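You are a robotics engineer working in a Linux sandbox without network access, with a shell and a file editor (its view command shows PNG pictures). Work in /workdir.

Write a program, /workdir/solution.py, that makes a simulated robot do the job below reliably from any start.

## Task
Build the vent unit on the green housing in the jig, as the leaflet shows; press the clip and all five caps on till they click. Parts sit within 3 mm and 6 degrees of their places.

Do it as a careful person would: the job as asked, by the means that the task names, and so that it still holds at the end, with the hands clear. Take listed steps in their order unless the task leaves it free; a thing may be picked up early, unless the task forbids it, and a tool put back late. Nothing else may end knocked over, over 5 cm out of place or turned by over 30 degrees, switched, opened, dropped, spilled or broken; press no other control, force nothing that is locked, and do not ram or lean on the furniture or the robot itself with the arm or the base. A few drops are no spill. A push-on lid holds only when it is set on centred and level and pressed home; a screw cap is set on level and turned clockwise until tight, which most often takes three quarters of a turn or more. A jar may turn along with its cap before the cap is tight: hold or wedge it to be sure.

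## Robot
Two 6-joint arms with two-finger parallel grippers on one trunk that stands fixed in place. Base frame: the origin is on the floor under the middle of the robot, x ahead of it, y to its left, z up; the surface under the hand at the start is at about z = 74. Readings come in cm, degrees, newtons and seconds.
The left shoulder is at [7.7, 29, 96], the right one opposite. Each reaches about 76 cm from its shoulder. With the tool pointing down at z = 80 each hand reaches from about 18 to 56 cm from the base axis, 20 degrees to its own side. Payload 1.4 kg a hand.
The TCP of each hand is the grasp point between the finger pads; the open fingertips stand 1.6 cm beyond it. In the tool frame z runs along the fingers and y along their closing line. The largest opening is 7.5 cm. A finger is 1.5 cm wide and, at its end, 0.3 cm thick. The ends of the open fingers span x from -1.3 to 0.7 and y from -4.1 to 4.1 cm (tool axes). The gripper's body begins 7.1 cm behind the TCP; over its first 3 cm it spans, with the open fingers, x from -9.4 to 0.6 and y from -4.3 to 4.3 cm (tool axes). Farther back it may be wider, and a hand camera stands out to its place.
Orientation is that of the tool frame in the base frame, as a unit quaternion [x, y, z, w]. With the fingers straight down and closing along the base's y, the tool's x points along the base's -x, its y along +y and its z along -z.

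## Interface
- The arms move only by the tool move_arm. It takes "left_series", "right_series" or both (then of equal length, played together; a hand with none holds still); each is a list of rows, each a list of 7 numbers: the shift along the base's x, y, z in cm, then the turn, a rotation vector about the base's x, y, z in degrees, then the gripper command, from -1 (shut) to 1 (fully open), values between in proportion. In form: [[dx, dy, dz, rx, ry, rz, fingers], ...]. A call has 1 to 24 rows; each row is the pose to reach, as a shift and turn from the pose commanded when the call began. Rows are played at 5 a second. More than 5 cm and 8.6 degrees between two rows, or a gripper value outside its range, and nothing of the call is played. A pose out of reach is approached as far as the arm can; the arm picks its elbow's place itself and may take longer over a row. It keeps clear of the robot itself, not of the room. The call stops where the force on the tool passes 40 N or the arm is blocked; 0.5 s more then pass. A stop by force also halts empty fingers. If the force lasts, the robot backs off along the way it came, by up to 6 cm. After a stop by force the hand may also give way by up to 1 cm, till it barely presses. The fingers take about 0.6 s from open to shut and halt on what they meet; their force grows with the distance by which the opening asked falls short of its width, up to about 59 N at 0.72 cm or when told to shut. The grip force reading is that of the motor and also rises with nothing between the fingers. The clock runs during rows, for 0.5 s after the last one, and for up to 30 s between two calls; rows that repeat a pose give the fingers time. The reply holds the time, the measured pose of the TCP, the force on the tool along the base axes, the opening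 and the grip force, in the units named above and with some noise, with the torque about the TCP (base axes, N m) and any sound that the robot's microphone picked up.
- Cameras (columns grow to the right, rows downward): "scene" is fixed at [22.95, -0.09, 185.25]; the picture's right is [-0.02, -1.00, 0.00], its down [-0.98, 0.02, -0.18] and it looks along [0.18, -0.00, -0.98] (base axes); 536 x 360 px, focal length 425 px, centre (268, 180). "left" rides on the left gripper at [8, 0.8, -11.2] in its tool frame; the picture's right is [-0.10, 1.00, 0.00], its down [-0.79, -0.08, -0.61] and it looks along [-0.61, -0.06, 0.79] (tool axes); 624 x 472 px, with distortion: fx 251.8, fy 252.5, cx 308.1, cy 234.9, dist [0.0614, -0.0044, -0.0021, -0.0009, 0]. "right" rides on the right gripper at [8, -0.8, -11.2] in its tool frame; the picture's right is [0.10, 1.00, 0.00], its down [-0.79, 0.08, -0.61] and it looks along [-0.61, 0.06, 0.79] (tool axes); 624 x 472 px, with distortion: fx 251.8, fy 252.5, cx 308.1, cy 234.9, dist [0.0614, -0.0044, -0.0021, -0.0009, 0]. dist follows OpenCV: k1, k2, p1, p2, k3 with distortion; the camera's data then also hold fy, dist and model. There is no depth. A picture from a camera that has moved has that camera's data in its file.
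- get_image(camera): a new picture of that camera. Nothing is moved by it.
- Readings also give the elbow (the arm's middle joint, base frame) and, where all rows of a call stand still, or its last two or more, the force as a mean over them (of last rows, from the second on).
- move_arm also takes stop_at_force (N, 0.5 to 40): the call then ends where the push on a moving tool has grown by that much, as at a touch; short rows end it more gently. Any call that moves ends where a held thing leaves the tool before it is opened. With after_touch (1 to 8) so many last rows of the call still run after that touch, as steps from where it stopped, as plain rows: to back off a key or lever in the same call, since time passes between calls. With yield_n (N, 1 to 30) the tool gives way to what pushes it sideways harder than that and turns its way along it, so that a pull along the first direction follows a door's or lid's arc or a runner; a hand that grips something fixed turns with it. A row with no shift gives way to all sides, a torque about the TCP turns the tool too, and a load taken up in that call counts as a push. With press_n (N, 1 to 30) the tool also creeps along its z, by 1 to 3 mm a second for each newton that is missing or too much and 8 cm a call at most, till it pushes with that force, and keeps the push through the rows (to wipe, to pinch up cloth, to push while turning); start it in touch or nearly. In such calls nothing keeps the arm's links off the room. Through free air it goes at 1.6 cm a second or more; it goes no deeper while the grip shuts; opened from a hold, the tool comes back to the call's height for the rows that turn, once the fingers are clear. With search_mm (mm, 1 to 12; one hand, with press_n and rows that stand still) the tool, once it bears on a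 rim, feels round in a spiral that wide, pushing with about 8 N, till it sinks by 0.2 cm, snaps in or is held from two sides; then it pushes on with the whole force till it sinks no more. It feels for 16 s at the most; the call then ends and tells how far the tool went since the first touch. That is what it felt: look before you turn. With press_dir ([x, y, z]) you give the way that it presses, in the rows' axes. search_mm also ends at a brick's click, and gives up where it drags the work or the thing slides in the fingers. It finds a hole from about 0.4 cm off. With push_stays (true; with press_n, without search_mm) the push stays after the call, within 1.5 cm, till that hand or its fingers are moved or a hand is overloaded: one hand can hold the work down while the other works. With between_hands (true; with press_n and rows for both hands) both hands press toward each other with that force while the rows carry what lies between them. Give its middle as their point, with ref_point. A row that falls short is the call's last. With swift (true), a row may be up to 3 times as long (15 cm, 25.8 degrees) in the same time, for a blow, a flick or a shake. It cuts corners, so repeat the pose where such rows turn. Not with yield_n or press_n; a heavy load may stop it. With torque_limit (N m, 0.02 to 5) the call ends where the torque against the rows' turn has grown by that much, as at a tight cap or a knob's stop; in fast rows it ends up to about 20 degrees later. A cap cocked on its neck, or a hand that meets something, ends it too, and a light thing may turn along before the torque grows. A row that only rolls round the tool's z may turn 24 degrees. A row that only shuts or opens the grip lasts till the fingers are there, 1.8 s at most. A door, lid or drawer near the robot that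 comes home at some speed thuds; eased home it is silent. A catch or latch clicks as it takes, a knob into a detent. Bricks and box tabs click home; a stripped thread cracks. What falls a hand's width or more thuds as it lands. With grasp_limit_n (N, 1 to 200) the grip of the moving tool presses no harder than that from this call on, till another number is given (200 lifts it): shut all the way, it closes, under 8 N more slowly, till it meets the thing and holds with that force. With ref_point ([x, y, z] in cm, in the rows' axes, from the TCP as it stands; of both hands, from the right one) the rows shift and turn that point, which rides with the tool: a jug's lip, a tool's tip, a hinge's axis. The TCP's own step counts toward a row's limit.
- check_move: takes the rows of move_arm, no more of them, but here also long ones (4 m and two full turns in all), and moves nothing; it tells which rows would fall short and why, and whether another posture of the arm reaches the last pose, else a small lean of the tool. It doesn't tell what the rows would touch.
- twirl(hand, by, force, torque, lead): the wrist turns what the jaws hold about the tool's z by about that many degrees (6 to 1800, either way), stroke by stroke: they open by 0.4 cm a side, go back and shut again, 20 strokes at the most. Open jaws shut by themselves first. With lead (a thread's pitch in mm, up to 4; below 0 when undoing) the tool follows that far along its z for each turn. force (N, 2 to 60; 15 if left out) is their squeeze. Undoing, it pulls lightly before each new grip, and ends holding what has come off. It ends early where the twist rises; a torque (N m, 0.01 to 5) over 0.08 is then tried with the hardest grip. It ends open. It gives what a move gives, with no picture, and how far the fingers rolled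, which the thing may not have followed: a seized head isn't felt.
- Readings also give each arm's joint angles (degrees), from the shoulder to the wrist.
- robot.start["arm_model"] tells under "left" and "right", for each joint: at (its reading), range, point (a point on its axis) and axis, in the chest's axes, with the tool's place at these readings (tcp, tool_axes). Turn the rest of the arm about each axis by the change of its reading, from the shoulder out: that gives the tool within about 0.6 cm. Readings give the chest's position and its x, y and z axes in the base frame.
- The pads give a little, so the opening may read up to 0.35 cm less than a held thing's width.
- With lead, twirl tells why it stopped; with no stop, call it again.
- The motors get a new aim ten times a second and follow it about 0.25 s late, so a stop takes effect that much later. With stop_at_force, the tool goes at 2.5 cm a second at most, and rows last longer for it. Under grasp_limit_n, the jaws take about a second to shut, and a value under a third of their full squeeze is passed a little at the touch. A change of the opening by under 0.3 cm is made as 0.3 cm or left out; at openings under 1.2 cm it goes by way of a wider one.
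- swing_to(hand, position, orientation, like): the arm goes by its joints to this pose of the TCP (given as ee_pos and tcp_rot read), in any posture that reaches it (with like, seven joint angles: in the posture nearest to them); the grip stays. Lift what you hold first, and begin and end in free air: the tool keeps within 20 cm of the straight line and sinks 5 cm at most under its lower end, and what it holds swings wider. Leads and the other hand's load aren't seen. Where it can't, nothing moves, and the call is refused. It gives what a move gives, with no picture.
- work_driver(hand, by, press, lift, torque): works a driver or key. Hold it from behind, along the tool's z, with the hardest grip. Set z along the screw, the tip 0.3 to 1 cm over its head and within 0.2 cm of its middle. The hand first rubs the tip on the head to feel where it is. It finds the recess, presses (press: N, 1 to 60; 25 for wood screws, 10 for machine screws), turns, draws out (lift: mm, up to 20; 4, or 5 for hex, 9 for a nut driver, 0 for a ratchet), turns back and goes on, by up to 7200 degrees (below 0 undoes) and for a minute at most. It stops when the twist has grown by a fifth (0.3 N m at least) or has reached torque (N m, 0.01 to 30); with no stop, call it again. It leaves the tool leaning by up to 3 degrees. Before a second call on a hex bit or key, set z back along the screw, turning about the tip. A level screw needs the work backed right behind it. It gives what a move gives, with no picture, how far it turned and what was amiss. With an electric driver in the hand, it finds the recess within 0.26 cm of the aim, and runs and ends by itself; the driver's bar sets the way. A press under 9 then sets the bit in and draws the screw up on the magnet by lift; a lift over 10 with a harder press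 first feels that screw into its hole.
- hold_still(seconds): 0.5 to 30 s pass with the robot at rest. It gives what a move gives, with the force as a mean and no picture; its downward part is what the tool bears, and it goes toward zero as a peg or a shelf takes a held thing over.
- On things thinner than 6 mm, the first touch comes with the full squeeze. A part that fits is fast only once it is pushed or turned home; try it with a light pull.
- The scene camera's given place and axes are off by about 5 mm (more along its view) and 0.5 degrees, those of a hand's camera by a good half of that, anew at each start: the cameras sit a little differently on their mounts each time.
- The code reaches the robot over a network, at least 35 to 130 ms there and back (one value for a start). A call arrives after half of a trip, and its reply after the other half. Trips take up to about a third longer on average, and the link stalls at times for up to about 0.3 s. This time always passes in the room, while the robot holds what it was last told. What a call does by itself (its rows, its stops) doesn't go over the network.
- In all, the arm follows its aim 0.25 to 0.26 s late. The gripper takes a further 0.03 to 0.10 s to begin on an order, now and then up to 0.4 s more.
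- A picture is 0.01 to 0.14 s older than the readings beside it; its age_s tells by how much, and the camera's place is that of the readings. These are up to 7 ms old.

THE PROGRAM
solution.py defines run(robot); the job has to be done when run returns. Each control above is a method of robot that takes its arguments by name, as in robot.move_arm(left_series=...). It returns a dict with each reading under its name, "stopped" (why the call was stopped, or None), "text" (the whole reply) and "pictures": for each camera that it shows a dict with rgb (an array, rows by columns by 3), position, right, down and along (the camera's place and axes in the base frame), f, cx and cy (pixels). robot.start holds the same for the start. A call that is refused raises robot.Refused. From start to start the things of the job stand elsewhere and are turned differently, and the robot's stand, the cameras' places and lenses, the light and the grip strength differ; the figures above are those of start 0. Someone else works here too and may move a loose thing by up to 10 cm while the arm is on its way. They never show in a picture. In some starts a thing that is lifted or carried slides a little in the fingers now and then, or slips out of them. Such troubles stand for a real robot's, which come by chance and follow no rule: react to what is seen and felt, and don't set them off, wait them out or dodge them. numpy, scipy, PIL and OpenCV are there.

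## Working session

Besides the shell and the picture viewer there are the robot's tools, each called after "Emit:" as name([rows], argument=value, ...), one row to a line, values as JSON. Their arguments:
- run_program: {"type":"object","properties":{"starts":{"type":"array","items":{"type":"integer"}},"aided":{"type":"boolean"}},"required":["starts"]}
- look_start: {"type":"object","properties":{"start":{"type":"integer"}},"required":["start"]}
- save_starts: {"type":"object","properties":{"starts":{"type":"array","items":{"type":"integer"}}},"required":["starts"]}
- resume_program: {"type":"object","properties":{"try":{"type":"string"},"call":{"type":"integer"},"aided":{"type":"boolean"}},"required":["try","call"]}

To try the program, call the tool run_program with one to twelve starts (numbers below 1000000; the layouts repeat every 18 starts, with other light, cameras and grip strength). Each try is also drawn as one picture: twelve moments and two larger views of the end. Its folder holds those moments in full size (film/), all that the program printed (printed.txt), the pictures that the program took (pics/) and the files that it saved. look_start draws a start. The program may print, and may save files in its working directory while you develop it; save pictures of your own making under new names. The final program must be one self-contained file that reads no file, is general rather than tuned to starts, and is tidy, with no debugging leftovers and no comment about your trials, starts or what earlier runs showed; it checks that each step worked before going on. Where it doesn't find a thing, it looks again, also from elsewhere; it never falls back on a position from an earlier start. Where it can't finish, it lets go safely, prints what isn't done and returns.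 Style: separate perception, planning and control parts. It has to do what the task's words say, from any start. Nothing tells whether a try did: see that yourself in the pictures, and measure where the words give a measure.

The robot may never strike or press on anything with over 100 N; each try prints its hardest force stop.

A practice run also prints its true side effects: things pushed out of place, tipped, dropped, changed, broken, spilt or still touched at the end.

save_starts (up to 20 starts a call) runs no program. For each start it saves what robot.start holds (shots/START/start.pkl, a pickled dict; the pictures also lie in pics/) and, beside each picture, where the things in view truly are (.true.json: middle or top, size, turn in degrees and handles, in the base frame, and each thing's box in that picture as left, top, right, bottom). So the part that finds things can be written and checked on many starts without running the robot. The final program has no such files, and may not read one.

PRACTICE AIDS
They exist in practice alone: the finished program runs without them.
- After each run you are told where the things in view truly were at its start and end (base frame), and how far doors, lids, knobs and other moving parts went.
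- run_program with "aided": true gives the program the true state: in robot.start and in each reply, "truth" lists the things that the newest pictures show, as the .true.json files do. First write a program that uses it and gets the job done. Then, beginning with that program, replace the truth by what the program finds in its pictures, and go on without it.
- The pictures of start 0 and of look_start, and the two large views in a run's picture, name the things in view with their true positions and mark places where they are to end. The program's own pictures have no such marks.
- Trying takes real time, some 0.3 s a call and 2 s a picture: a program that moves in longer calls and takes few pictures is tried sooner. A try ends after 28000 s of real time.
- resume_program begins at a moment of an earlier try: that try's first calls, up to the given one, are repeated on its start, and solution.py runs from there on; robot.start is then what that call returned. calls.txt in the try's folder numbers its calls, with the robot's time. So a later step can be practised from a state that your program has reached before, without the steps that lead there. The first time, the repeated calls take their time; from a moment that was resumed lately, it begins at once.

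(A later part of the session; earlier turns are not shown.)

```bash
cd /workdir && cat src/a_geom.py src/b_shapes.py
```

```text
"""Builds the vent unit on the housing in the jig with a two-armed robot.

Lengths are in cm and angles in degrees.  Poses are 4 x 4 matrices.  The file has these parts:
geometry, shapes of the things, perception, planning, control, and the job itself.
"""
import itertools
from collections import namedtuple
from functools import cached_property, lru_cache
from operator import attrgetter

import cv2
import numpy as np
from scipy.linalg import block_diag, eigh
from scipy.ndimage import gaussian_filter1d, map_coordinates, maximum_filter1d
from scipy.spatial import ConvexHull
from scipy.spatial.transform import Rotation

# ======================================================================================
# Geometry
# ======================================================================================

UP = np.array([0.0, 0.0, 1.0])


def unit(v):
    v = np.asarray(v, float)
    return v / np.maximum(np.linalg.norm(v, axis=-1, keepdims=True), 1e-12)


def turn(rotvec):
    """Rotation matrix of a rotation vector in degrees."""
    return cv2.Rodrigues(np.radians(np.asarray(rotvec, float)))[0]


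def turn_of(matrix):
    """Rotation vector, in degrees, of a rotation matrix."""
    return Rotation.from_matrix(matrix[:3, :3]).as_rotvec(degrees=True)


def pose(place=(0, 0, 0), axes=None):
    T = np.eye(4)
    T[:3, 3] = place
    if axes is not None:
        T[:3, :3] = axes
    return T


def flat_pose(place, yaw=0.0):
    return pose(place, turn([0, 0, yaw]))


def inverse(T):
    return pose(-T[:3, :3].T @ T[:3, 3], T[:3, :3].T)


def apply(T, points):
    """Many points moved by one pose, or one point moved by many poses."""
    return np.asarray(points, float) @ np.swapaxes(T[..., :3, :3], -1, -2) + T[..., :3, 3]


def shifted(T, shift):
    return pose(T[:3, 3] + shift, T[:3, :3])


def nudged(T, step):
    """T moved by a step of six numbers (shift, turn) in its own axes."""
    return T @ pose(step[:3], turn(step[3:]))


def step_between(A, B):
    """The step for which nudged(A, step) is B."""
    D = inverse(A) @ B
    return np.r_[D[:3, 3], turn_of(D)]


def heading_of(vector):
    return np.degrees(np.arctan2(vector[..., 1], vector[..., 0]))


def yaw_of(T):
    return heading_of(T[:3, 0])


def tilt_of(T):
    return np.degrees(np.arccos(np.clip(T[2, 2], -1, 1)))


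def wrap(angle, period=360.0):
    return (angle + period / 2) % period - period / 2


class Block:
    """A convex solid with flat faces."""

    def __init__(self, corners, stuff):
        self.stuff = stuff
        self.corners = np.asarray(corners, float)
        hull = ConvexHull(self.corners)
        planes = hull.equations
        first = np.argmax(planes[:, :3] @ planes[:, :3].T > 0.99999, axis=1)
        self.planes = planes[np.unique(first)]
        edges = {}
        for k, (triangle, others) in enumerate(zip(hull.simplices, hull.neighbors)):
            for corner, other in zip(triangle, others):
                if first[k] != first[other]:
                    edges[tuple(sorted(set(triangle) - {corner}))] = (planes[k, :3], planes[other, :3])
        self.edges = [(self.corners[a], self.corners[b], faces) for (a, b), faces in sorted(edges.items())]


def box(x, y, z, stuff, yaw=0):
    return Block(np.array(list(itertools.product(x, y, z))) @ turn([0, 0, yaw]).T, stuff)


Drum = namedtuple("Drum", "x y radius bottom top stuff")


class Shape:
    """A rigid thing made of blocks and upright drums, with points along its edges.

    A solid whose stuff is ANY only hides what is behind it.
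    """

    def __init__(self, solids, spacing=0.25, fewest=0):
        self.solids = solids
        self.blocks = [s for s in solids if isinstance(s, Block)]
        self.drums = [s for s in solids if isinstance(s, Drum)]
        self.stuff = np.array([s.stuff for s in self.blocks + self.drums])
        most = max([len(b.planes) for b in self.blocks], default=1)
        self.planes = np.array([np.resize(b.planes, (most, 4)) for b in self.blocks], np.float32)
        self.rounds = np.array([d[:5] for d in self.drums], float).reshape(-1, 5)
        self.spacing = spacing
        rows = []
        for block in self.blocks:
            for a, b, faces in block.edges:
                rows += [np.r_[a + t * (b - a), unit(b - a), faces[0], faces[1]]
                         for t in self._fractions(np.linalg.norm(b - a), fewest * (np.linalg.norm(b - a) > 0.3))]
        for drum in self.drums:
            for angle in 2 * np.pi * self._fractions(max(2 * np.pi * drum.radius, 12 * spacing)):
                out = np.array([np.cos(angle), np.sin(angle), 0])
                for z, end in ((drum.bottom, -UP), (drum.top, UP)):
                    if end[2] > 0 or drum.top - drum.bottom > 0.1:
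                        rows.append(np.r_[drum.radius * out + [drum.x, drum.y, z], -out[1], out[0], 0, out, end])
        self.rows = np.array(rows)
        corners = [b.corners for b in self.blocks]
        corners += [[(x - r, y - r, bottom), (x + r, y + r, top)] for x, y, r, bottom, top in self.rounds]
        self.low, self.high = np.vstack(corners).min(0), np.vstack(corners).max(0)

    def _fractions(self, length, fewest=0):
        count = max(int(length / self.spacing + 0.37), fewest)
        return (np.arange(count) + 0.5) / max(count, 1)

    def outline(self, eye):
        """Points on the edges and outlines that face the eye, and the directions of these edges."""
        sight = eye - self.rows[:, :3]
        facing = ((sight * self.rows[:, 6:9]).sum(1) > 0) | ((sight * self.rows[:, 9:]).sum(1) > 0)
        points, ways = [self.rows[:, :3]], [self.rows[:, 3:6]]
        for x, y, radius, bottom, top in self.rounds:
            heights = bottom + (top - bottom) * self._fractions(top - bottom)
            toward = np.arctan2(eye[1] - y, eye[0] - x)
            spread = np.arccos(min(radius / np.hypot(eye[0] - x, eye[1] - y), 1.0))
            for angle in (toward - spread, toward + spread):
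                foot = [x + radius * np.cos(angle), y + radius * np.sin(angle), 0]
                points.append(foot + heights[:, None] * UP)
                ways.append(np.tile(UP, (len(heights), 1)))
        points, ways = np.vstack(points), np.vstack(ways)
        return points, ways, np.r_[facing, np.ones(len(points) - len(facing), bool)]

    def cast(self, eye, rays):
        """For each ray: how far it goes to this shape, what stuff it meets and the normal there."""
        depth, stuff, normal = np.full(len(rays), np.inf), np.zeros(len(rays), int), np.zeros((len(rays), 3))
        with np.errstate(divide="ignore", invalid="ignore"):
            ends = (np.array([self.low, self.high]) - eye)[:, None] / rays
            near = np.flatnonzero(ends.min(0).max(1) <= ends.max(0).min(1))
            if not len(near):
                return depth, stuff, normal
            rays = rays[near]
            hits = [hit(eye, rays) for hit, solids in ((self._hit_blocks, self.blocks), (self._hit_drums, self.drums))
                    if solids]
        reach, normals = np.hstack([h[0] for h in hits]), np.hstack([h[1] for h in hits])
        each, first = np.arange(len(rays)), reach.argmin(1)
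        depth[near], stuff[near], normal[near] = reach[each, first], self.stuff[first], normals[each, first]
        return depth, stuff, normal

    def _hit_blocks(self, eye, rays):
        normals = self.planes[..., :3]
        slope = np.einsum("bpk,rk->prb", normals, rays.astype(np.float32), optimize=True)
        t = -(normals @ eye + self.planes[..., 3]).T[:, None].astype(np.float32) / slope
        entries = np.where(slope < 0, t, -np.inf)
        enter, leave = entries.max(0), np.where(slope >= 0, t, np.inf).min(0)
        reach = np.where((enter < leave) & (enter > 0), enter, np.inf)
        return reach, normals[np.arange(len(normals)), entries.argmax(0)]

    def _hit_drums(self, eye, rays):
        x, y, radius, bottom, top = self.rounds.T
        ox, oy, dx, dy, dz = eye[0] - x, eye[1] - y, rays[:, :1], rays[:, 1:2], rays[:, 2:]
        a, b = dx * dx + dy * dy, ox * dx + oy * dy
        root = np.sqrt(b * b - a * (ox * ox + oy * oy - radius * radius))
        t_low, t_high = (bottom - eye[2]) / dz, (top - eye[2]) / dz
        wall, lid = (-b - root) / a, np.minimum(t_low, t_high)
        enter, leave = np.maximum(wall, lid), np.minimum((-b + root) / a, np.maximum(t_low, t_high))
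        reach = np.where((enter < leave) & (enter > 0), enter, np.inf)
        side = np.stack([(ox + wall * dx) / radius, (oy + wall * dy) / radius, 0 * wall], -1)
        return reach, np.where((wall > lid)[..., None], side, -np.sign(dz)[..., None] * UP)


def cast(things, eye, rays):
    """Casts rays at (shape, pose) pairs: depth, stuff, normal and the index of what each ray meets."""
    depth, stuff = np.full(len(rays), 1e4), np.zeros(len(rays), int)
    normal, index = np.zeros((len(rays), 3)), np.full(len(rays), -1)
    for k, (shape, T) in enumerate(things):
        d, s, n = shape.cast(apply(inverse(T), eye), rays @ T[:3, :3])
        first = d < depth
        depth[first], stuff[first], normal[first], index[first] = d[first], s[first], n[first] @ T[:3, :3].T, k
    return depth, stuff, normal, index


class Lens:
    """Maps between points in a camera's axes and its pixels."""

    def __init__(self, data):
        self.height, self.width = data["rgb"].shape[:2]
        self.focal = np.array([data["f"], data.get("fy", data["f"])], float)
        self.centre = np.array([data["cx"], data["cy"]], float) - 0.5
        self.k1, self.k2, self.p1, self.p2, self.k3 = data.get("dist", np.zeros(5))

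    def _distort(self, xy):
        x, y = xy[..., 0], xy[..., 1]
        r2 = np.minimum(x * x + y * y, 4.0)
        gain = 1 + r2 * (self.k1 + r2 * (self.k2 + r2 * self.k3))
        return np.stack([x * gain + 2 * self.p1 * x * y + self.p2 * (r2 + 2 * x * x),
                         y * gain + 2 * self.p2 * x * y + self.p1 * (r2 + 2 * y * y)], -1)

    def project(self, points):
        return self._distort(points[..., :2] / np.maximum(points[..., 2:], 0.01)) * self.focal + self.centre

    def rays(self, pixels):
        wanted = (np.asarray(pixels, float) - self.centre) / self.focal
        xy = wanted.copy()
        for _ in range(8):
            xy += 0.85 * (wanted - self._distort(xy))
        return unit(np.concatenate([xy, np.ones_like(xy[..., :1])], -1))

    def shows(self, pixels, margin=0):
        return np.all((pixels >= margin) & (pixels <= np.array([self.width, self.height]) - 1 - margin), -1)


# ======================================================================================
# Shapes of the things.  Each stands on z = 0 of its own axes.
# ======================================================================================

ANY, TABLE, GREEN, METAL, DARK, SLATE, WHITE, YELLOW, BRASS, ORANGE, BLUE, PLEATS, STEEL, HOLE = range(14)
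QUARTERS = (0, 90, 180, 270)

PLATE, FLOOR, POST_TOP, PIN_TOP, SPINDLE_TOP = 9.445, 1.18, 3.61, 6.0, 4.3
PIN_PLACES = [(x, y) for x in (5.6, -5.6) for y in (-5.6, 5.6)]
SLOT_DISTANCE, SLOT_WIDTH = 6.3, 0.74
RACK_TOP, RACK_SLOTS = 1.2, (-6.75, -2.25, 2.25, 6.75)


def square(half, bottom, top, stuff):
    return box((-half, half), (-half, half), (bottom, top), stuff)


def jig_solids():
    solids = [square(PLATE, 0, 0.8, METAL), square(7, 0.8, 1.16, GREEN), Drum(0, 0, 0.3, 1.16, 4.25, STEEL)]
    solids += [Drum(x, y, 0.29, POST_TOP, 5.93, GREEN) for x, y in PIN_PLACES]
    for yaw in QUARTERS:
        solids.append(box((4.26, 7), (4.26, 7), (1.16, POST_TOP), GREEN, yaw))
        for side in (-1, 1):
            solids.append(box((7.07, 8.06), (side * 4.04, side * 6.59), (0.8, 1.99), DARK, yaw))
            solids += [box(rib, (side * 3.7, side * 4.26), (1.16, POST_TOP), GREEN, yaw)
                       for rib in ((5.71, 5.93), (6.67, 7))]
    return solids


def rack_solids():
    rails = [box((-2.5, 2.5), (y + side * 0.35, y + side * 0.69), (1.12, 2.3), DARK)
             for y in RACK_SLOTS for side in (-1, 1)]
    return rails + [box((-3.5, 3.5), (-8.88, 8.88), (0, 1.12), DARK)]


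def hole(x, y, radius, height):
    return Drum(x, y, radius, height, height + 0.005, HOLE)


def stack(stuff, *steps):
    """Drums on top of each other, each given by its radius and its top."""
    bottoms = [0] + [top for _, top in steps]
    return [Drum(0, 0, radius, bottom, top, stuff) for (radius, top), bottom in zip(steps, bottoms)]


def cover_solids():
    corners = [(sx * x, sy * y, z) for sx in (-1, 1) for sy in (-1, 1) for x, y in ((7, 6.66), (6.66, 7))
               for z in (0, 0.26)]
    return ([Block(corners, GREEN), Drum(0, 0, 1.3, 0.26, 2.06, GREEN), hole(0, 0, 0.89, 2.06)]
            + [hole(x, y, 0.375, 0.26) for x, y in PIN_PLACES])


class Kind:
    """A kind of part: its shape, and how it is held.

    width is the size between the fingers, tips the height of the fingertips over its underside, squeeze the
    grip in newtons, period the turn after which it looks the same (0 if it is round), and clicks tells whether
    it has to be pressed on.
    """

    def __init__(self, name, count, stuff, solids, width, tips, squeeze, period=0, clicks=False):
        self.name, self.count, self.stuff = name, count, stuff
        self.width, self.tips, self.squeeze, self.period, self.clicks = width, tips, squeeze, period, clicks
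        self.shape = Shape(solids, 0.25 if period else 0.15, 8)
        self.radius, self.height = self.shape.high[0], self.shape.high[2]
        self.small = self.radius < 2


BUSH = Kind("brass bush", 1, BRASS, stack(BRASS, (1.0, 0.26), (0.59, 2.48)) + [hole(0, 0, 0.32, 2.48)],
            width=1.2, tips=1.1, squeeze=30)
FAN = Kind("fan wheel", 1, SLATE,
           stack(SLATE, (4.2, 0.19), (1.19, 2.18)) + [hole(0, 0, 0.64, 2.18), Drum(0, 0, 3.9, 0.3, 1.0, ANY)],
           width=2.4, tips=0.9, squeeze=30)
CLIP = Kind("spindle clip", 1, YELLOW, stack(YELLOW, (0.9, 0.8), (0.78, 0.93)),
            width=1.8, tips=0.25, squeeze=35, clicks=True)
FILTER = Kind("filter", 4, BLUE,
              [box((-4.2, 4.2), (-0.25, 0.25), (0, 3.5), BLUE), box((-3.7, 3.7), (-0.255, 0.255), (0.6, 3.09), PLEATS)],
              width=0.5, tips=2.0, squeeze=50, period=180)
DAMPER = Kind("rubber damper", 4, DARK, stack(DARK, (0.9, 1.2)) + [hole(0, 0, 0.42, 1.2)],
              width=1.8, tips=0.3, squeeze=12)
COVER = Kind("cover", 1, GREEN, cover_solids(), width=2.6, tips=0.7, squeeze=40, period=90)
CAP = Kind("corner cap", 4, WHITE, stack(WHITE, (0.8, 1.22), (0.68, 1.37)),
           width=1.6, tips=0.5, squeeze=35, clicks=True)
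DUST_CAP = Kind("dust cap", 1, ORANGE, stack(ORANGE, (1.7, 1.33), (1.58, 1.47)),
                width=3.4, tips=0.4, squeeze=35, clicks=True)
KINDS = (BUSH, FAN, CLIP, FILTER, DAMPER, COVER, CAP, DUST_CAP)

# Where a part goes, and the height of its underside when it first meets what guides it there.
Seat = namedtuple("Seat", "kind pose entry")
SEATS = ([Seat(BUSH, pose([0, 0, FLOOR]), SPINDLE_TOP), Seat(FAN, pose([0, 0, 1.43]), 3.66),
          Seat(CLIP, pose([0, 0, 3.7]), SPINDLE_TOP)]
         + [Seat(FILTER, flat_pose([0, 0, 0], yaw) @ pose([0, SLOT_DISTANCE, FLOOR]), POST_TOP)
            for yaw in (-90, 180, 0, 90)]
         + [Seat(DAMPER, pose([x, y, POST_TOP]), PIN_TOP) for x, y in PIN_PLACES]
         + [Seat(COVER, pose([0, 0, 4.81]), PIN_TOP)]
         + [Seat(CAP, pose([x, y, 5.07]), PIN_TOP) for x, y in PIN_PLACES]
         + [Seat(DUST_CAP, pose([0, 0, 5.85]), 6.87)])

JIG = Shape(jig_solids())
RACK = Shape(rack_solids())
TABLE_TOP = Shape([square(200, -2, -1, TABLE)], 100)

# Sections through a finger in the tool's axes: z, front x, back x, inner y and outer y.
FINGER_SECTIONS = ((1.6, 0.54, -0.67, 0.0, 0.28), (-0.87, 0.48, -2.63, 0.0, 0.76), (-2.8, 0.52, -4.78, 0.2, 1.49),
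                   (-4.3, 0.52, -6.1, 0.2, 2.13), (-5.15, 0.52, -9.3, 0.2, 2.45))
TIP, TIP_FRONT = FINGER_SECTIONS[0][:2]
WIDEST = 7.5
CAMERA_BODY = Block([(x, y, z) for y in (-2, 2) for x, z in
                     ((8.85, -10.55), (10.1, -12.3), (8.45, -13.6), (0, -12.6), (0, -11.5))], ANY)


def hand_shape(opening):
    return _hand_shape(round(opening * 50) / 50)


@lru_cache(maxsize=None)
def _hand_shape(opening):
    solids = []
    for side in (-1, 1):
        rings = [[(x, side * (opening / 2 + y), z) for x in (front, back) for y in (inner, outer)]
                 for z, front, back, inner, outer in FINGER_SECTIONS]
        solids += [Block(a + b, SLATE) for a, b in zip(rings, rings[1:])]
    half = max(4.5, opening / 2 + 2.7)
    body = [box((-9.5, 0.8), (-half, half), (-9.5, -5.0), ANY), box((-8, 0.5), (-4, 4), (-20, -9.5), ANY)]
    return Shape(solids + body, 0.2)


class Part:
    """One part, and where it is believed to be."""

    def __init__(self, kind, place, score=0.0):
        self.kind, self.pose, self.score = kind, place, score

    def thing(self):
        return self.kind.shape, self.pose


class Load(Part):
    """A part in a hand; its pose is in the tool's axes.

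    The hinge lies between the pads, with its y along the closing line and its z up the part.  The slip is the
    step about the hinge by which the part has moved since it was taken from its origin.
    """

    def __init__(self, kind, held, origin):
        super().__init__(kind, held)
        self.origin = origin
        up = held[:3, 2]
        ahead = unit(np.cross([0, 1, 0], up))
        self.hinge = pose([0, 0, TIP - 0.4], np.array([ahead, np.cross(up, ahead), up]).T)
        self.taken, self.slip = held, np.zeros(6)

    def move_hinge(self, moved):
        self.slip, self.pose = step_between(self.hinge, moved), moved @ inverse(self.hinge) @ self.taken


class Bench:
    """All that is known of the things, in the jig's axes, whose origin is on the table under the spindle."""

    def __init__(self):
        self.loose, self.fitted = [], []
        self.rack = None
        self.walls, self.off_table = np.zeros((0, 3)), np.zeros((0, 2))

    def is_table(self, point, radius):
        return np.linalg.norm(self.off_table - point[:2], axis=1).min(initial=np.inf) > radius

    def is_open_table(self, point):
        """Whether a point is over the table, and over neither the jig nor the rack."""
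        on_rack = self.rack is not None and np.all(np.abs(apply(inverse(self.rack), point))[:2] < RACK.high[:2] + 0.4)
        return np.abs(point[:2]).max() > PLATE + 0.4 and not on_rack

    def unit_things(self, without=None):
        return [(JIG, np.eye(4))] + [part.thing() for part in self.fitted if part is not without]

    def table_things(self, without=None):
        things = [part.thing() for part in self.loose if part is not without]
        return things + ([] if self.rack is None else [(RACK, self.rack)])

    def things(self, without=None):
        return self.unit_things(without) + self.table_things(without)

    def loose_of(self, kind):
        return [part for part in self.loose if part.kind is kind]

    def missing(self):
        known = [part.kind for part in self.loose + self.fitted]
        return [kind for kind in KINDS if known.count(kind) < kind.count]
```

```bash
cd /workdir && cat src/c_vision.py src/c_wfind.py
```

```text
# ======================================================================================
# Perception: pictures, edges and fits
# ======================================================================================

GAMMA = 2.2
SWELL = 0.3
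TABLE_TINT = np.array([-0.18, 0.14])
# For each stuff, the ranges of log(red / green), log(blue / green) and brightness (the table's is 1).
LOOKS = {
    ANY: ((-9, 9), (-9, 9), (0.001, 99)),
    TABLE: ((-0.32, -0.09), (0.06, 0.26), (0.4, 1.9)),
    GREEN: ((-0.55, -0.09), (-0.75, -0.17), (0.25, 3.0)),
    METAL: ((-0.06, 0.14), (-0.15, 0.06), (0.65, 4.0)),
    DARK: ((-0.2, 0.25), (-0.25, 0.2), (0.001, 0.6)),
    SLATE: ((-0.2, 0.2), (-0.22, 0.12), (0.03, 1.0)),
    WHITE: ((-0.05, 0.15), (-0.17, 0.05), (0.85, 4.0)),
    YELLOW: ((0.05, 0.35), (-3.0, -0.6), (0.5, 3.0)),
    BRASS: ((0.1, 0.6), (-2.5, -0.4), (0.15, 3.0)),
    ORANGE: ((0.55, 1.5), (-2.0, -0.4), (0.2, 2.0)),
    BLUE: ((-1.5, -0.38), (0.28, 0.8), (0.15, 1.6)),
    PLEATS: ((-0.12, 0.2), (-0.25, 0.08), (0.15, 2.0)),
    STEEL: ((-0.25, 0.15), (-0.35, 0.1), (0.4, 3.0)),
    HOLE: ((-9, 9), (-9, 9), (0.001, 1.2)),
}
LOOK_RANGES = np.array([[a, b, np.log(light)] for _, (a, b, light) in sorted(LOOKS.items())], np.float32)
# In a shadow, or seen at a slant, things are darker and greyer.
DULL_RANGES = np.sort(np.dstack([LOOK_RANGES, LOOK_RANGES * [[0.35], [0.35], [1]] - [[0], [0], [0.9]]]))[..., ::3]
LOOK_MARGINS = np.array([0.04, 0.04, 0.15], np.float32)


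def tint_of(rgb):
    logs = np.log(np.maximum(rgb, 0) + 4)
    return np.stack([logs[..., 0] - logs[..., 1], logs[..., 2] - logs[..., 1], logs[..., 1]], -1)


class Picture:
    """A camera's picture, with its colours measured against those of the table."""

    def __init__(self, data):
        self.lens = Lens(data)
        self.rgb = data["rgb"].astype(np.float32)
        axes = Rotation.from_matrix(np.array([data["right"], data["down"], data["along"]]).T).as_matrix()
        self.given = pose(data["position"], axes)
        self.maps = {}
        self.smooth = cv2.GaussianBlur(self.rgb, (0, 0), 0.7)
        tint = tint_of(cv2.resize(self.rgb, None, fx=0.25, fy=0.25, interpolation=cv2.INTER_AREA)).reshape(-1, 3)
        table = tint[(np.abs(tint[:, :2] - TABLE_TINT).max(1) < 0.1) & (tint[:, 2] > np.log(50))]
        self.balance = np.zeros(3, np.float32) + [0, 0, np.log(100)]
        if len(table) > 100:
            self.balance = np.median(table, 0) - np.r_[TABLE_TINT, 0]

    def likeness(self, rgb, stuff, looks=LOOK_RANGES):
        """From 0 to 1: how well colours go with a stuff."""
        tint, ranges = tint_of(rgb) - self.balance, looks[stuff]
        beyond = np.maximum(np.maximum(ranges[..., 0] - tint, tint - ranges[..., 1]), 0) / LOOK_MARGINS
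        return np.exp(-0.5 * (beyond ** 2).sum(-1))

    def loose_likeness(self, rgb, stuff):
        return np.maximum(self.likeness(rgb, stuff), 0.4 * self.likeness(rgb, stuff, DULL_RANGES))

    def map_of(self, stuff):
        if stuff not in self.maps:
            self.maps[stuff] = self.likeness(self.smooth, stuff).astype(np.float32)
        return self.maps[stuff]

    def grid(self, step):
        """Rays through every so many pixels, as rows and columns."""
        rows, columns = np.mgrid[0:self.lens.height:step, 0:self.lens.width:step]
        return self.lens.rays(np.stack([columns, rows], -1))

    def hidden_by(self, things, step=4):
        """Which pixels these things cover, with a small margin."""
        rays = self.grid(step)
        hit = cast(things, np.zeros(3), rays.reshape(-1, 3))[3].reshape(rays.shape[:2]) >= 0
        hit = np.kron(hit, np.ones((step, step))).astype(np.uint8)[:self.lens.height, :self.lens.width]
        return cv2.dilate(hit, np.ones((step + 1, step + 1), np.uint8), anchor=(0, 0)) > 0

    def colours(self, pixels):
        pixels = np.asarray(pixels, np.float32)
        rows = pixels.reshape(len(pixels), -1, 2)
        found = cv2.remap(self.rgb, rows[..., 0], rows[..., 1], cv2.INTER_CUBIC, borderMode=cv2.BORDER_REPLICATE)
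        return found.reshape(pixels.shape[:-1] + (3,))


class Edges:
    """Edge points that a picture ought to show of some things, and where it has them.

    Things are (shape, pose) pairs in the camera's axes; the others hide them or stand behind them.
    """

    STEP = 0.5
    SIDE = 2.0

    def __init__(self, picture, things, others):
        self.picture = picture
        lens, scene, eye = picture.lens, things + others, np.zeros(3)
        points, ways, ids = [], [], []
        for shape, T in things:
            p, w, facing = shape.outline(inverse(T)[:3, 3])
            points.append(apply(T, p[facing]))
            ways.append(w[facing] @ T[:3, :3].T)
            ids.append(np.flatnonzero(facing))
        points, ways, ids = np.vstack(points), np.vstack(ways), np.concatenate(ids)
        pixels, distance = lens.project(points), np.linalg.norm(points, axis=1)
        along = lens.project(points + 0.01 * ways) - pixels
        keep = (points[:, 2] > 2) & lens.shows(pixels, 5) & (np.linalg.norm(along, axis=1) * points[:, 2] > 0.6)
        keep[keep] = cast(scene, eye, unit(points[keep]))[0] > distance[keep] - 0.12
        points, pixels, along, distance, ids = points[keep], pixels[keep], unit(along[keep]), distance[keep], ids[keep]
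        across = np.stack([-along[:, 1], along[:, 0]], 1)
        probes = lens.rays(pixels + np.array([-2.4, -0.5, 0.5, 2.4])[:, None, None] * across).reshape(-1, 3)
        depth, stuff, normal, index = (a.reshape((4, len(points)) + a.shape[1:]) for a in cast(scene, eye, probes))

        def alike(a, b, cosine):
            return (stuff[a] == stuff[b]) & (((normal[a] * normal[b]).sum(1) > cosine) | (stuff[a] == ANY))

        own = (index >= 0) & (index < len(things)) & (np.abs(depth - distance) < 0.6)
        keep = own[1:3].any(0) & ~(own & (stuff == ANY)).any(0) & (depth.min(0) > distance - 1.5)
        clean = alike(0, 1, 0.3) & alike(2, 3, 0.3)
        border = (stuff[1] != stuff[2]) & (stuff[0] == stuff[1]) & (stuff[2] == stuff[3])
        keep &= border | (clean & ~alike(1, 2, 0.8))
        self.trust = np.where(border & clean, 1.0, 0.4)[keep]
        self.points, self.across, self.ids = points[keep], across[keep], ids[keep]
        self.stuffs, self.outward = stuff[1:3, keep], (1.0 * own[1] - own[2])[keep]
        self.pixels, self.quality, self.weights = pixels[keep], 0 * self.trust, 0 * self.trust

    def search(self, motion, reach):
        """Looks across each edge, up to reach pixels from where this motion puts it."""
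        if not len(self.points):
            return
        start = self.picture.lens.project(apply(motion, self.points))
        side = int(self.SIDE / self.STEP)
        count = int(np.ceil(reach / self.STEP)) + side + 2
        offsets = np.arange(-count, count + 1) * self.STEP
        line = start[:, None] + offsets[:, None] * self.across[:, None]
        along = self.across[:, None, ::-1] * [1, -1]
        profile = sum(self.picture.colours(line + k * along) for k in (-1, 0, 1)) / 3
        before, after, offsets = profile[:, :-2 * side], profile[:, 2 * side:], offsets[side:-side]
        light = np.maximum(profile, 1) ** GAMMA
        slope = gaussian_filter1d(light, 1.3, axis=1, order=1)[:, side:-side] / self.STEP
        sharpness = np.maximum((slope * unit(light[:, 2 * side:] - light[:, :-2 * side])).sum(-1), 0)
        strength = sharpness / (GAMMA * np.maximum((before + after).mean(-1) / 2, 20) ** (GAMMA - 1))
        like_before, like_after = (
            maximum_filter1d(self.picture.loose_likeness(profile, stuff[:, None]), 4, axis=1, origin=origin)
            for stuff, origin in zip(self.stuffs, (1, -2)))
        fitting = (0.03 + like_before[:, :-2 * side]) * (0.03 + like_after[:, 2 * side:])
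        peak = (sharpness[:, 1:-1] >= sharpness[:, :-2]) & (sharpness[:, 1:-1] > sharpness[:, 2:])
        quality = (strength ** 2 / (strength ** 2 + 7 ** 2) * np.sqrt(fitting))[:, 1:-1] * peak
        best = (quality * np.exp(-0.5 * (offsets[1:-1] / reach) ** 2)).argmax(1)
        each = np.arange(len(best))
        left, middle, right = (sharpness[each, best + k] for k in range(3))
        shift = np.clip(0.5 * (left - right) / np.minimum(left - 2 * middle + right, -1e-6), -0.5, 0.5)
        self.pixels = start + (offsets[best + 1] + shift * self.STEP)[:, None] * self.across
        self.quality = quality[each, best] * self.picture.lens.shows(self.pixels, 3)
        self.weights = self.quality * self.trust

    def misses(self, motion, swell=0.0):
        """By how many pixels the edges, moved and with their outlines swollen, miss those found."""
        pixels = self.picture.lens.project(apply(motion, self.points))
        return ((pixels - self.pixels) * self.across).sum(1) + swell * self.outward

    def borne_out(self, swell):
        tolerance = np.maximum(0.05 * self.picture.lens.focal[0] / self.points[:, 2], 1)
        return (np.abs(self.misses(np.eye(4), swell)) < tolerance) & (self.quality > 0.25)

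    def support(self, swell):
        """The share of the edges between different stuffs that the picture bears out, in the worst direction."""
        plain = (self.stuffs[0] != self.stuffs[1]) & (self.stuffs != HOLE).all(0)
        ways, good = self.across[plain], self.borne_out(swell)[plain]
        return float(eigh(ways.T @ (ways * good[:, None]), ways.T @ ways + 0.2 * np.eye(2), eigvals_only=True)[0])


def robust_fit(misses, weights, start, prior, scale, rounds=4):
    """Minimises weighted misses, discounting those beyond scale, with a prior information matrix about zero.

    Returns the solution and its information matrix.
    """
    x = np.array(start, float)
    for _ in range(rounds):
        r = misses(x)
        J = np.stack([(misses(x + 1e-3 * e) - r) / 1e-3 for e in np.eye(len(x))], 1)
        w = weights / (1 + (r / scale) ** 2) ** 2 / max(scale, 1.0) ** 2
        information = J.T @ (J * w[:, None]) + prior
        x -= np.linalg.solve(information, J.T @ (w * r) + prior @ x)
    return x, information


def information_of(*spread):
    return np.diag(1 / np.square(np.array(spread, float)))


# The score is the share of all edges, faint ones too, that are borne out.
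Fit = namedtuple("Fit", "pose information support score edges")


def fit_edges(picture, pivot, things, others, prior, reach, start=np.zeros(6)):
    """Moves things together, about a pivot, till their edges lie on those in the picture.

    All poses are in the camera's axes.  The prior is the information on the pivot's step beforehand.
    The fit holds the pivot's new pose.  As blur makes things look bigger or smaller, their swell is fitted too.
    """
    step, prior, back = np.r_[start, 0], block_diag(prior, SWELL ** -2), inverse(pivot)
    for k, r in enumerate([r for r in (16, 11, 8, 5, 3.5) if r <= reach] + [2.5, 1.5]):
        if k == 0 or r in (8, 2.5):
            drawn = nudged(pivot, step[:6])
            edges = Edges(picture, [(shape, drawn @ back @ T) for shape, T in things], others)

        def motion(x, undo=inverse(drawn)):
            return nudged(pivot, x[:6]) @ undo

        edges.search(motion(step), r)
        step, information = robust_fit(lambda x: edges.misses(motion(x), x[6]), edges.weights, step, prior, 0.55 * r)
    edges.points = apply(motion(step), edges.points)
    information = np.linalg.inv(np.linalg.inv(information)[:6, :6])
    score = edges.borne_out(step[6]).sum() / max(len(edges.points), 12)
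    return Fit(nudged(pivot, step[:6]), information, edges.support(step[6]), score, edges)


def seen_from(camera, things):
    back = inverse(camera)
    return [(shape, back @ T) for shape, T in things]


def rough_turn(picture, things, others, span):
    """The turn about the camera, up to span degrees, that lays the colours of the jig best on the picture."""
    rays = picture.grid(5).reshape(-1, 3)
    stuff = cast(things, np.zeros(3), rays)[1]
    free = ~picture.hidden_by(others)[::5, ::5]
    green, table = (cv2.GaussianBlur(picture.map_of(s), (0, 0), 2)[::5, ::5] for s in (GREEN, TABLE))
    marks = [(rays[chosen][::1 + chosen.sum() // 300], chosen.sum() * free * scores) for chosen, scores in
             ((stuff == GREEN, 2 * green - 1), ((stuff == METAL) | (stuff == DARK), 0.6 - 1.2 * (green + table)))
             if chosen.any()]
    best = np.zeros(3)
    for size, count in ((2.5, int(np.ceil(span / 2.5))), (1.0, 1), (0.4, 1)):
        options = best + size * np.array(list(itertools.product(range(-count, count + 1), repeat=3)))
        turns = Rotation.from_rotvec(options, degrees=True).as_matrix().transpose(0, 2, 1)
        total = np.zeros(len(options))
        for some, scores in marks:
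            pixels = picture.lens.project(some @ turns) / 5
            total += map_coordinates(scores, [pixels[..., 1], pixels[..., 0]], order=1).mean(1)
        best = options[total.argmax()]
    return np.r_[0, 0, 0, best]


# ======================================================================================
# Perception: finding the things
# ======================================================================================

TABLE_HEIGHT = 74.0
CELL = 0.4
GRID = np.stack(np.meshgrid(np.arange(-45, 90, CELL), np.arange(-75, 70, CELL), indexing="ij"), -1)
ROUGH = information_of(0.6, 0.6, 0.15, 0.3, 0.3, 4)
SLIP = information_of(0.08, 0.06, 0.3, 1.0, 3.0, 2.0)
WIDE_SLIP = information_of(0.4, 0.1, 0.5, 3.0, 10.0, 4.0)


def ring(inner, outer):
    return lambda x, y: (np.maximum(abs(x), abs(y)) >= inner) & (np.maximum(abs(x), abs(y)) < outer)


# How the larger things look from above: for each of their colours, its height and where it lies.
JIG_MARKS = ((GREEN, 1.5, ring(0, 6.3)), (METAL, 0.8, ring(8.2, 9.2)), (TABLE, 0, ring(10.2, 11.4)))
COVER_MARKS = ((GREEN, 0.3, ring(0, 6.7)), (TABLE, 0, ring(7.4, 8.6)))
RACK_MARKS = ((BLUE, RACK_TOP + FILTER.height, lambda x, y: (abs(x) < 4.2) & (abs(abs(abs(y) - 4.5) - 2.25) < 0.3)),
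              (SLATE, RACK_TOP, lambda x, y: (abs(x) < 3.5) & (abs(y) < 8.8)),
              (TABLE, 0, lambda x, y: (abs(x) < 6) & (abs(y) < 11) & ((abs(x) > 4.8) | (abs(y) > 9.6))))


class View:
    """A picture, its camera's pose, and the hand that is in front of it (in the camera's axes)."""

    def __init__(self, picture, camera, hand):
        self.picture, self.camera, self.hand = picture, camera, hand

    @cached_property
    def free(self):
        return ~self.picture.hidden_by(self.hand)

    def around(self, things):
        return self.hand + seen_from(self.camera, things + [(TABLE_TOP, np.eye(4))])

    def fit(self, shape, place, prior, others, reach):
        """Fits one thing, starting from place."""
        seen = inverse(self.camera) @ place
        fit = fit_edges(self.picture, seen, [(shape, seen)], self.around(others), prior, reach)
        return fit._replace(pose=self.camera @ fit.pose)

    def pixels_of(self, points):
        """Where points lie in the picture, and whether they are in plain view there."""
        seen = apply(inverse(self.camera), points)
        pixels = self.picture.lens.project(seen)
        shown = self.picture.lens.shows(pixels, 2) & (seen[..., 2] > 0.4 * np.linalg.norm(seen, axis=-1))
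        column, row = np.moveaxis(np.where(shown[..., None], pixels.round(), 0).astype(int), -1, 0)
        return (row, column), shown & self.free[row, column]

    def from_above(self, stuff, height):
        """For each cell of the grid at this height: 1 where it shows the stuff, -1 where not, 0 if unseen."""
        pixels, shown = self.pixels_of(np.dstack([GRID, np.full(GRID.shape[:2], height)]))
        return ((2 * self.picture.map_of(stuff)[pixels] - 1) * shown).astype(np.float32)

    def point_at(self, pixel, height):
        ray = self.camera[:3, :3] @ self.picture.lens.rays(pixel)
        return self.camera[:3, 3] + ray * (height - self.camera[2, 3]) / min(ray[2], -0.05)

    def has_table_round(self, point, kind):
        angles = np.radians(np.arange(0, 360, 15))
        pixels, shown = self.pixels_of((kind.radius + 0.7) * np.c_[np.cos(angles), np.sin(angles), 0 * angles]
                                       + point * [1, 1, 0])
        return (self.picture.map_of(TABLE)[pixels] * shown).sum() > 0.35 * shown.sum()

    def worth(self, place):
        """How well this view can tell where a thing is: the more, the nearer and the more from above."""
        sight = self.camera[:3, 3] - place[:3, 3]
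        return min(30 * sight[2] / (sight @ sight), 1.0)

    def share_of(self, stuff, shape, place):
        """The share of a thing's visible area that has this stuff's colour; None if it is out of sight."""
        seen = inverse(self.camera) @ place
        corners = self.picture.lens.project(apply(seen, list(itertools.product(*zip(shape.low, shape.high)))))
        pixels = np.stack(np.meshgrid(*np.linspace(corners.min(0), corners.max(0), 24).T), -1).reshape(-1, 2)
        pixels = pixels[self.picture.lens.shows(pixels)]
        _, met, _, index = cast([(shape, seen)] + self.hand, np.zeros(3), self.picture.lens.rays(pixels))
        pixels = pixels[(index == 0) & (met == stuff)]
        if len(pixels) < 12 or seen[2, 3] < 2:
            return None
        return float(self.picture.likeness(self.picture.colours(pixels), stuff).mean())


def match_marks(view, marks, period, table=0.0):
    """The flat pose at which marks agree best with a view, and how well (up to 1)."""
    maps = [view.from_above(stuff, table + height) for stuff, height, _ in marks]
    cells = CELL * np.stack(np.mgrid[-40:41, -40:41], -1)
    best = (None, -1.0)
    for yaw in np.arange(-period / 2, period / 2, 5.0):
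        x, y = np.moveaxis(cells @ turn([0, 0, yaw])[:2, :2], -1, 0)
        scores = sum(cv2.filter2D(seen, -1, inside(x, y) / inside(x, y).sum(), borderType=cv2.BORDER_CONSTANT)
                     for seen, (_, _, inside) in zip(maps, marks)) / len(marks)
        if scores.max() > best[1]:
            best = (flat_pose(np.r_[GRID.reshape(-1, 2)[scores.argmax()], table], yaw), float(scores.max()))
    return best


def level(place, height):
    return flat_pose([place[0, 3], place[1, 3], height], yaw_of(place))


def find_by_marks(view, marks, period, things_at, others, shifts=(0,)):
    """Finds a larger thing; things_at gives its shapes for a pose.  Returns its pose and a score, or None.

    shifts are steps along its y by which it could be mistaken.
    """
    if view.picture.map_of(marks[0][0]).sum() < 150:
        return None
    place, score = match_marks(view, marks, period)
    if score < 0.3:
        return None
    starts = [inverse(view.camera) @ place @ pose([0, shift, 0]) for shift in shifts]
    fits = [fit_edges(view.picture, seen, things_at(seen), view.around(others), ROUGH, 8) for seen in starts]
    fit = max(fits, key=lambda fit: fit.support * (len(fit.edges.points) > 80))
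    if fit.support < 0.5 or len(fit.edges.points) <= 80:
        return None
    return level(view.camera @ fit.pose, 0), fit.support * score * view.worth(place)


def filter_places(rack):
    return [rack @ pose([0, y, RACK_TOP]) for y in RACK_SLOTS]


def find_rack(view, bench):
    def things_at(rack):
        return [(RACK, rack)] + [(FILTER.shape, place) for place in filter_places(rack)]

    return find_by_marks(view, RACK_MARKS, 180, things_at, bench.unit_things(), (0, -4.5, 4.5))


def find_cover(view, bench):
    found = find_by_marks(view, COVER_MARKS, 90, lambda place: [(COVER.shape, place)], bench.unit_things())
    return [Part(COVER, *found)] if found and np.abs(found[0][:2, 3]).max() > PLATE else []


def find_round(view, kind, bench):
    """Round parts of a kind that stand on the table: blobs of its colour and size whose outline fits."""
    mask = ((view.picture.map_of(kind.stuff) - view.picture.map_of(TABLE) > 0.4) & view.free).astype(np.uint8)
    mask = cv2.morphologyEx(mask, cv2.MORPH_OPEN, np.ones((2, 2), np.uint8))
    _, _, sizes, middles = cv2.connectedComponentsWithStats(mask)
    fixed, found = bench.unit_things() + ([] if bench.rack is None else [(RACK, bench.rack)]), []
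    for area, middle in zip(sizes[1:, cv2.CC_STAT_AREA], middles[1:]):
        point = view.point_at(middle, min(kind.height / 2, 0.8))
        seen = apply(inverse(view.camera), point)
        usual = np.pi * (kind.radius * view.picture.lens.focal[0]) ** 2 * np.linalg.norm(seen) / seen[2] ** 3
        if not 0.25 < area / usual < 3.5 or usual < 30 or not bench.is_open_table(point):
            continue
        fit = view.fit(kind.shape, pose([point[0], point[1], 0]), ROUGH, fixed, 8 if kind is FAN else 5)
        share = view.share_of(kind.stuff, kind.shape, fit.pose) or 0
        if fit.support > 0.6 and share > 0.4 and len(fit.edges.points) > 15 and view.has_table_round(point, kind):
            found.append(Part(kind, pose([*fit.pose[:2, 3], 0]), fit.support * share * view.worth(fit.pose)))
    return found


def find_parts(view, kind, bench):
    if kind is COVER:
        return find_cover(view, bench)
    if kind is not FILTER:
        return find_round(view, kind, bench)
    places = [] if bench.rack is None else filter_places(bench.rack)
    return [Part(FILTER, place, 1.0) for place in places if (view.share_of(BLUE, FILTER.shape, place) or 0) > 0.3]


def gap_between(a, b):
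    return np.linalg.norm(a[:2, 3] - b[:2, 3])


def merge_sightings(sightings, known):
    """The likeliest parts among sightings from several views, as many as are lacking beside the known ones."""
    groups = []
    for seen in sorted(sightings, key=lambda part: -part.score):
        same = [group for group in groups if group.kind is seen.kind and gap_between(group.pose, seen.pose) < 1.2]
        if same:
            same[0].score += seen.score
        else:
            groups.append(Part(seen.kind, seen.pose, seen.score))
    chosen = list(known)
    for group in sorted(groups, key=lambda part: -part.score):
        taken = any(gap_between(group.pose, part.pose) < (4 if part.kind is FAN else 1.2) for part in chosen)
        if not taken and sum(part.kind is group.kind for part in chosen) < group.kind.count:
            chosen.append(group)
    return chosen[len(known):]


def find_walls(views):
    """Points on the front of what stands up white from the table, such as the leaflet."""
    white, table = (sum(view.from_above(stuff, 0) > 0.3 for view in views) for stuff in (WHITE, TABLE))
    blocked = ((white > 1) & (table == 0) & (np.abs(GRID).max(-1) > PLATE + 5)).astype(np.uint8)
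    blocked = cv2.morphologyEx(blocked, cv2.MORPH_OPEN, np.ones((7, 7), np.uint8))
    depth = CELL * cv2.distanceTransform(cv2.dilate(blocked, np.ones((3, 3), np.uint8)), cv2.DIST_L2, 3)[::3, ::3]
    near = (depth > 0) & (depth < 6)
    return np.c_[GRID[::3, ::3][near], 4 * depth[near]]


def find_off_table(views):
    """Points, at the table's height, that aren't known to be on it."""
    table = (sum(view.from_above(TABLE, 0) > 0.3 for view in views) > 0).astype(np.uint8)
    return GRID[::2, ::2][cv2.morphologyEx(table, cv2.MORPH_CLOSE, np.ones((15, 15), np.uint8))[::2, ::2] == 0]


def guess_jig(scene, hand_views):
    """The jig's pose in the base frame, roughly, from views whose cameras are given in that frame."""
    place, score = match_marks(scene, JIG_MARKS, 90, TABLE_HEIGHT)
    others = [match_marks(view, JIG_MARKS, 90, TABLE_HEIGHT) for view in hand_views]
    return max([(place, 2 * score if score > 0.42 else 0)] + others, key=lambda found: found[1])[0]


def find_camera(view, bench, doubt):
    """Where a view's camera truly is, from the jig and the cover; doubt is how many degrees it may be off."""
    things = seen_from(view.camera, bench.unit_things())
    marks = [thing for thing in things if thing[0] in (JIG, COVER.shape)]
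    others = [thing for thing in things if thing[0] not in (JIG, COVER.shape)]
    start = rough_turn(view.picture, things, view.hand, doubt) if doubt > 2 else np.zeros(6)
    spread = min(doubt, 4)
    prior = information_of(*[0.15 + spread / 3] * 3, *[spread] * 3)
    others += view.around(bench.table_things())
    fit = fit_edges(view.picture, np.eye(4), marks, others, prior, 5 + 2 * spread, start)
    return fit._replace(pose=view.camera @ inverse(fit.pose))


def find_load(view, mount, load, bench):
    """How a part sits in the fingers: the fit of its hinge, in the tool's axes."""
    back = inverse(mount)
    others = view.hand[:1] + View(view.picture, view.camera, []).around(bench.things())
    things = [(load.kind.shape, back @ load.taken)]
    tries = [(SLIP, load.slip, 8), (SLIP, np.zeros(6), 16), (SLIP, np.array([0, 0, -0.5, 0, 0, 0]), 16)]
    tries += [(WIDE_SLIP, np.array([along, 0, along, 0, pitch, 0]), 16)
              for along, pitch in ((0, 0), (0, 12), (0, -12), (0.4, 0), (-0.4, 0), (-0.8, 0))]
    fit = None
    for prior, start, reach in tries:
        other = fit_edges(view.picture, back @ load.hinge, things, others, prior, reach, start)
        if fit is None or other.score > fit.score + 0.1:
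            fit = other
        if fit.score > 0.8:
            break
    return fit._replace(pose=mount @ fit.pose)


def sits_well(view, part, bench):
    """Whether a view shows a fitted part on its place, all the way down and level."""
    fit = view.fit(part.kind.shape, part.pose, information_of(0.1, 0.1, 0.5, 3, 3, 1), bench.things(part), 8)
    step = step_between(part.pose, fit.pose)
    note('  fitted %.2f' % fit.support, step)  #dev
    return fit.support > 0.45 and np.abs(step[:3]).max() < 0.35 and np.abs(step[3:]).max() < 3


def find_mount(picture, mount, opening):
    """The camera's true pose on the tool, from how it sees the fingers."""
    tool, prior = inverse(mount), information_of(0.25, 0.25, 0.3, 0.2, 0.2, 0.2)
    starts = [np.r_[shift, 0, 0, 0] for shift in [np.zeros(3), *(0.35 * np.eye(3)), *(-0.35 * np.eye(3))]]
    fits = [fit_edges(picture, tool, [(hand_shape(opening), tool)], [], prior, 8, start) for start in starts]
    best = max(fits, key=lambda fit: fit.support)
    return inverse(best.pose), best.support
```

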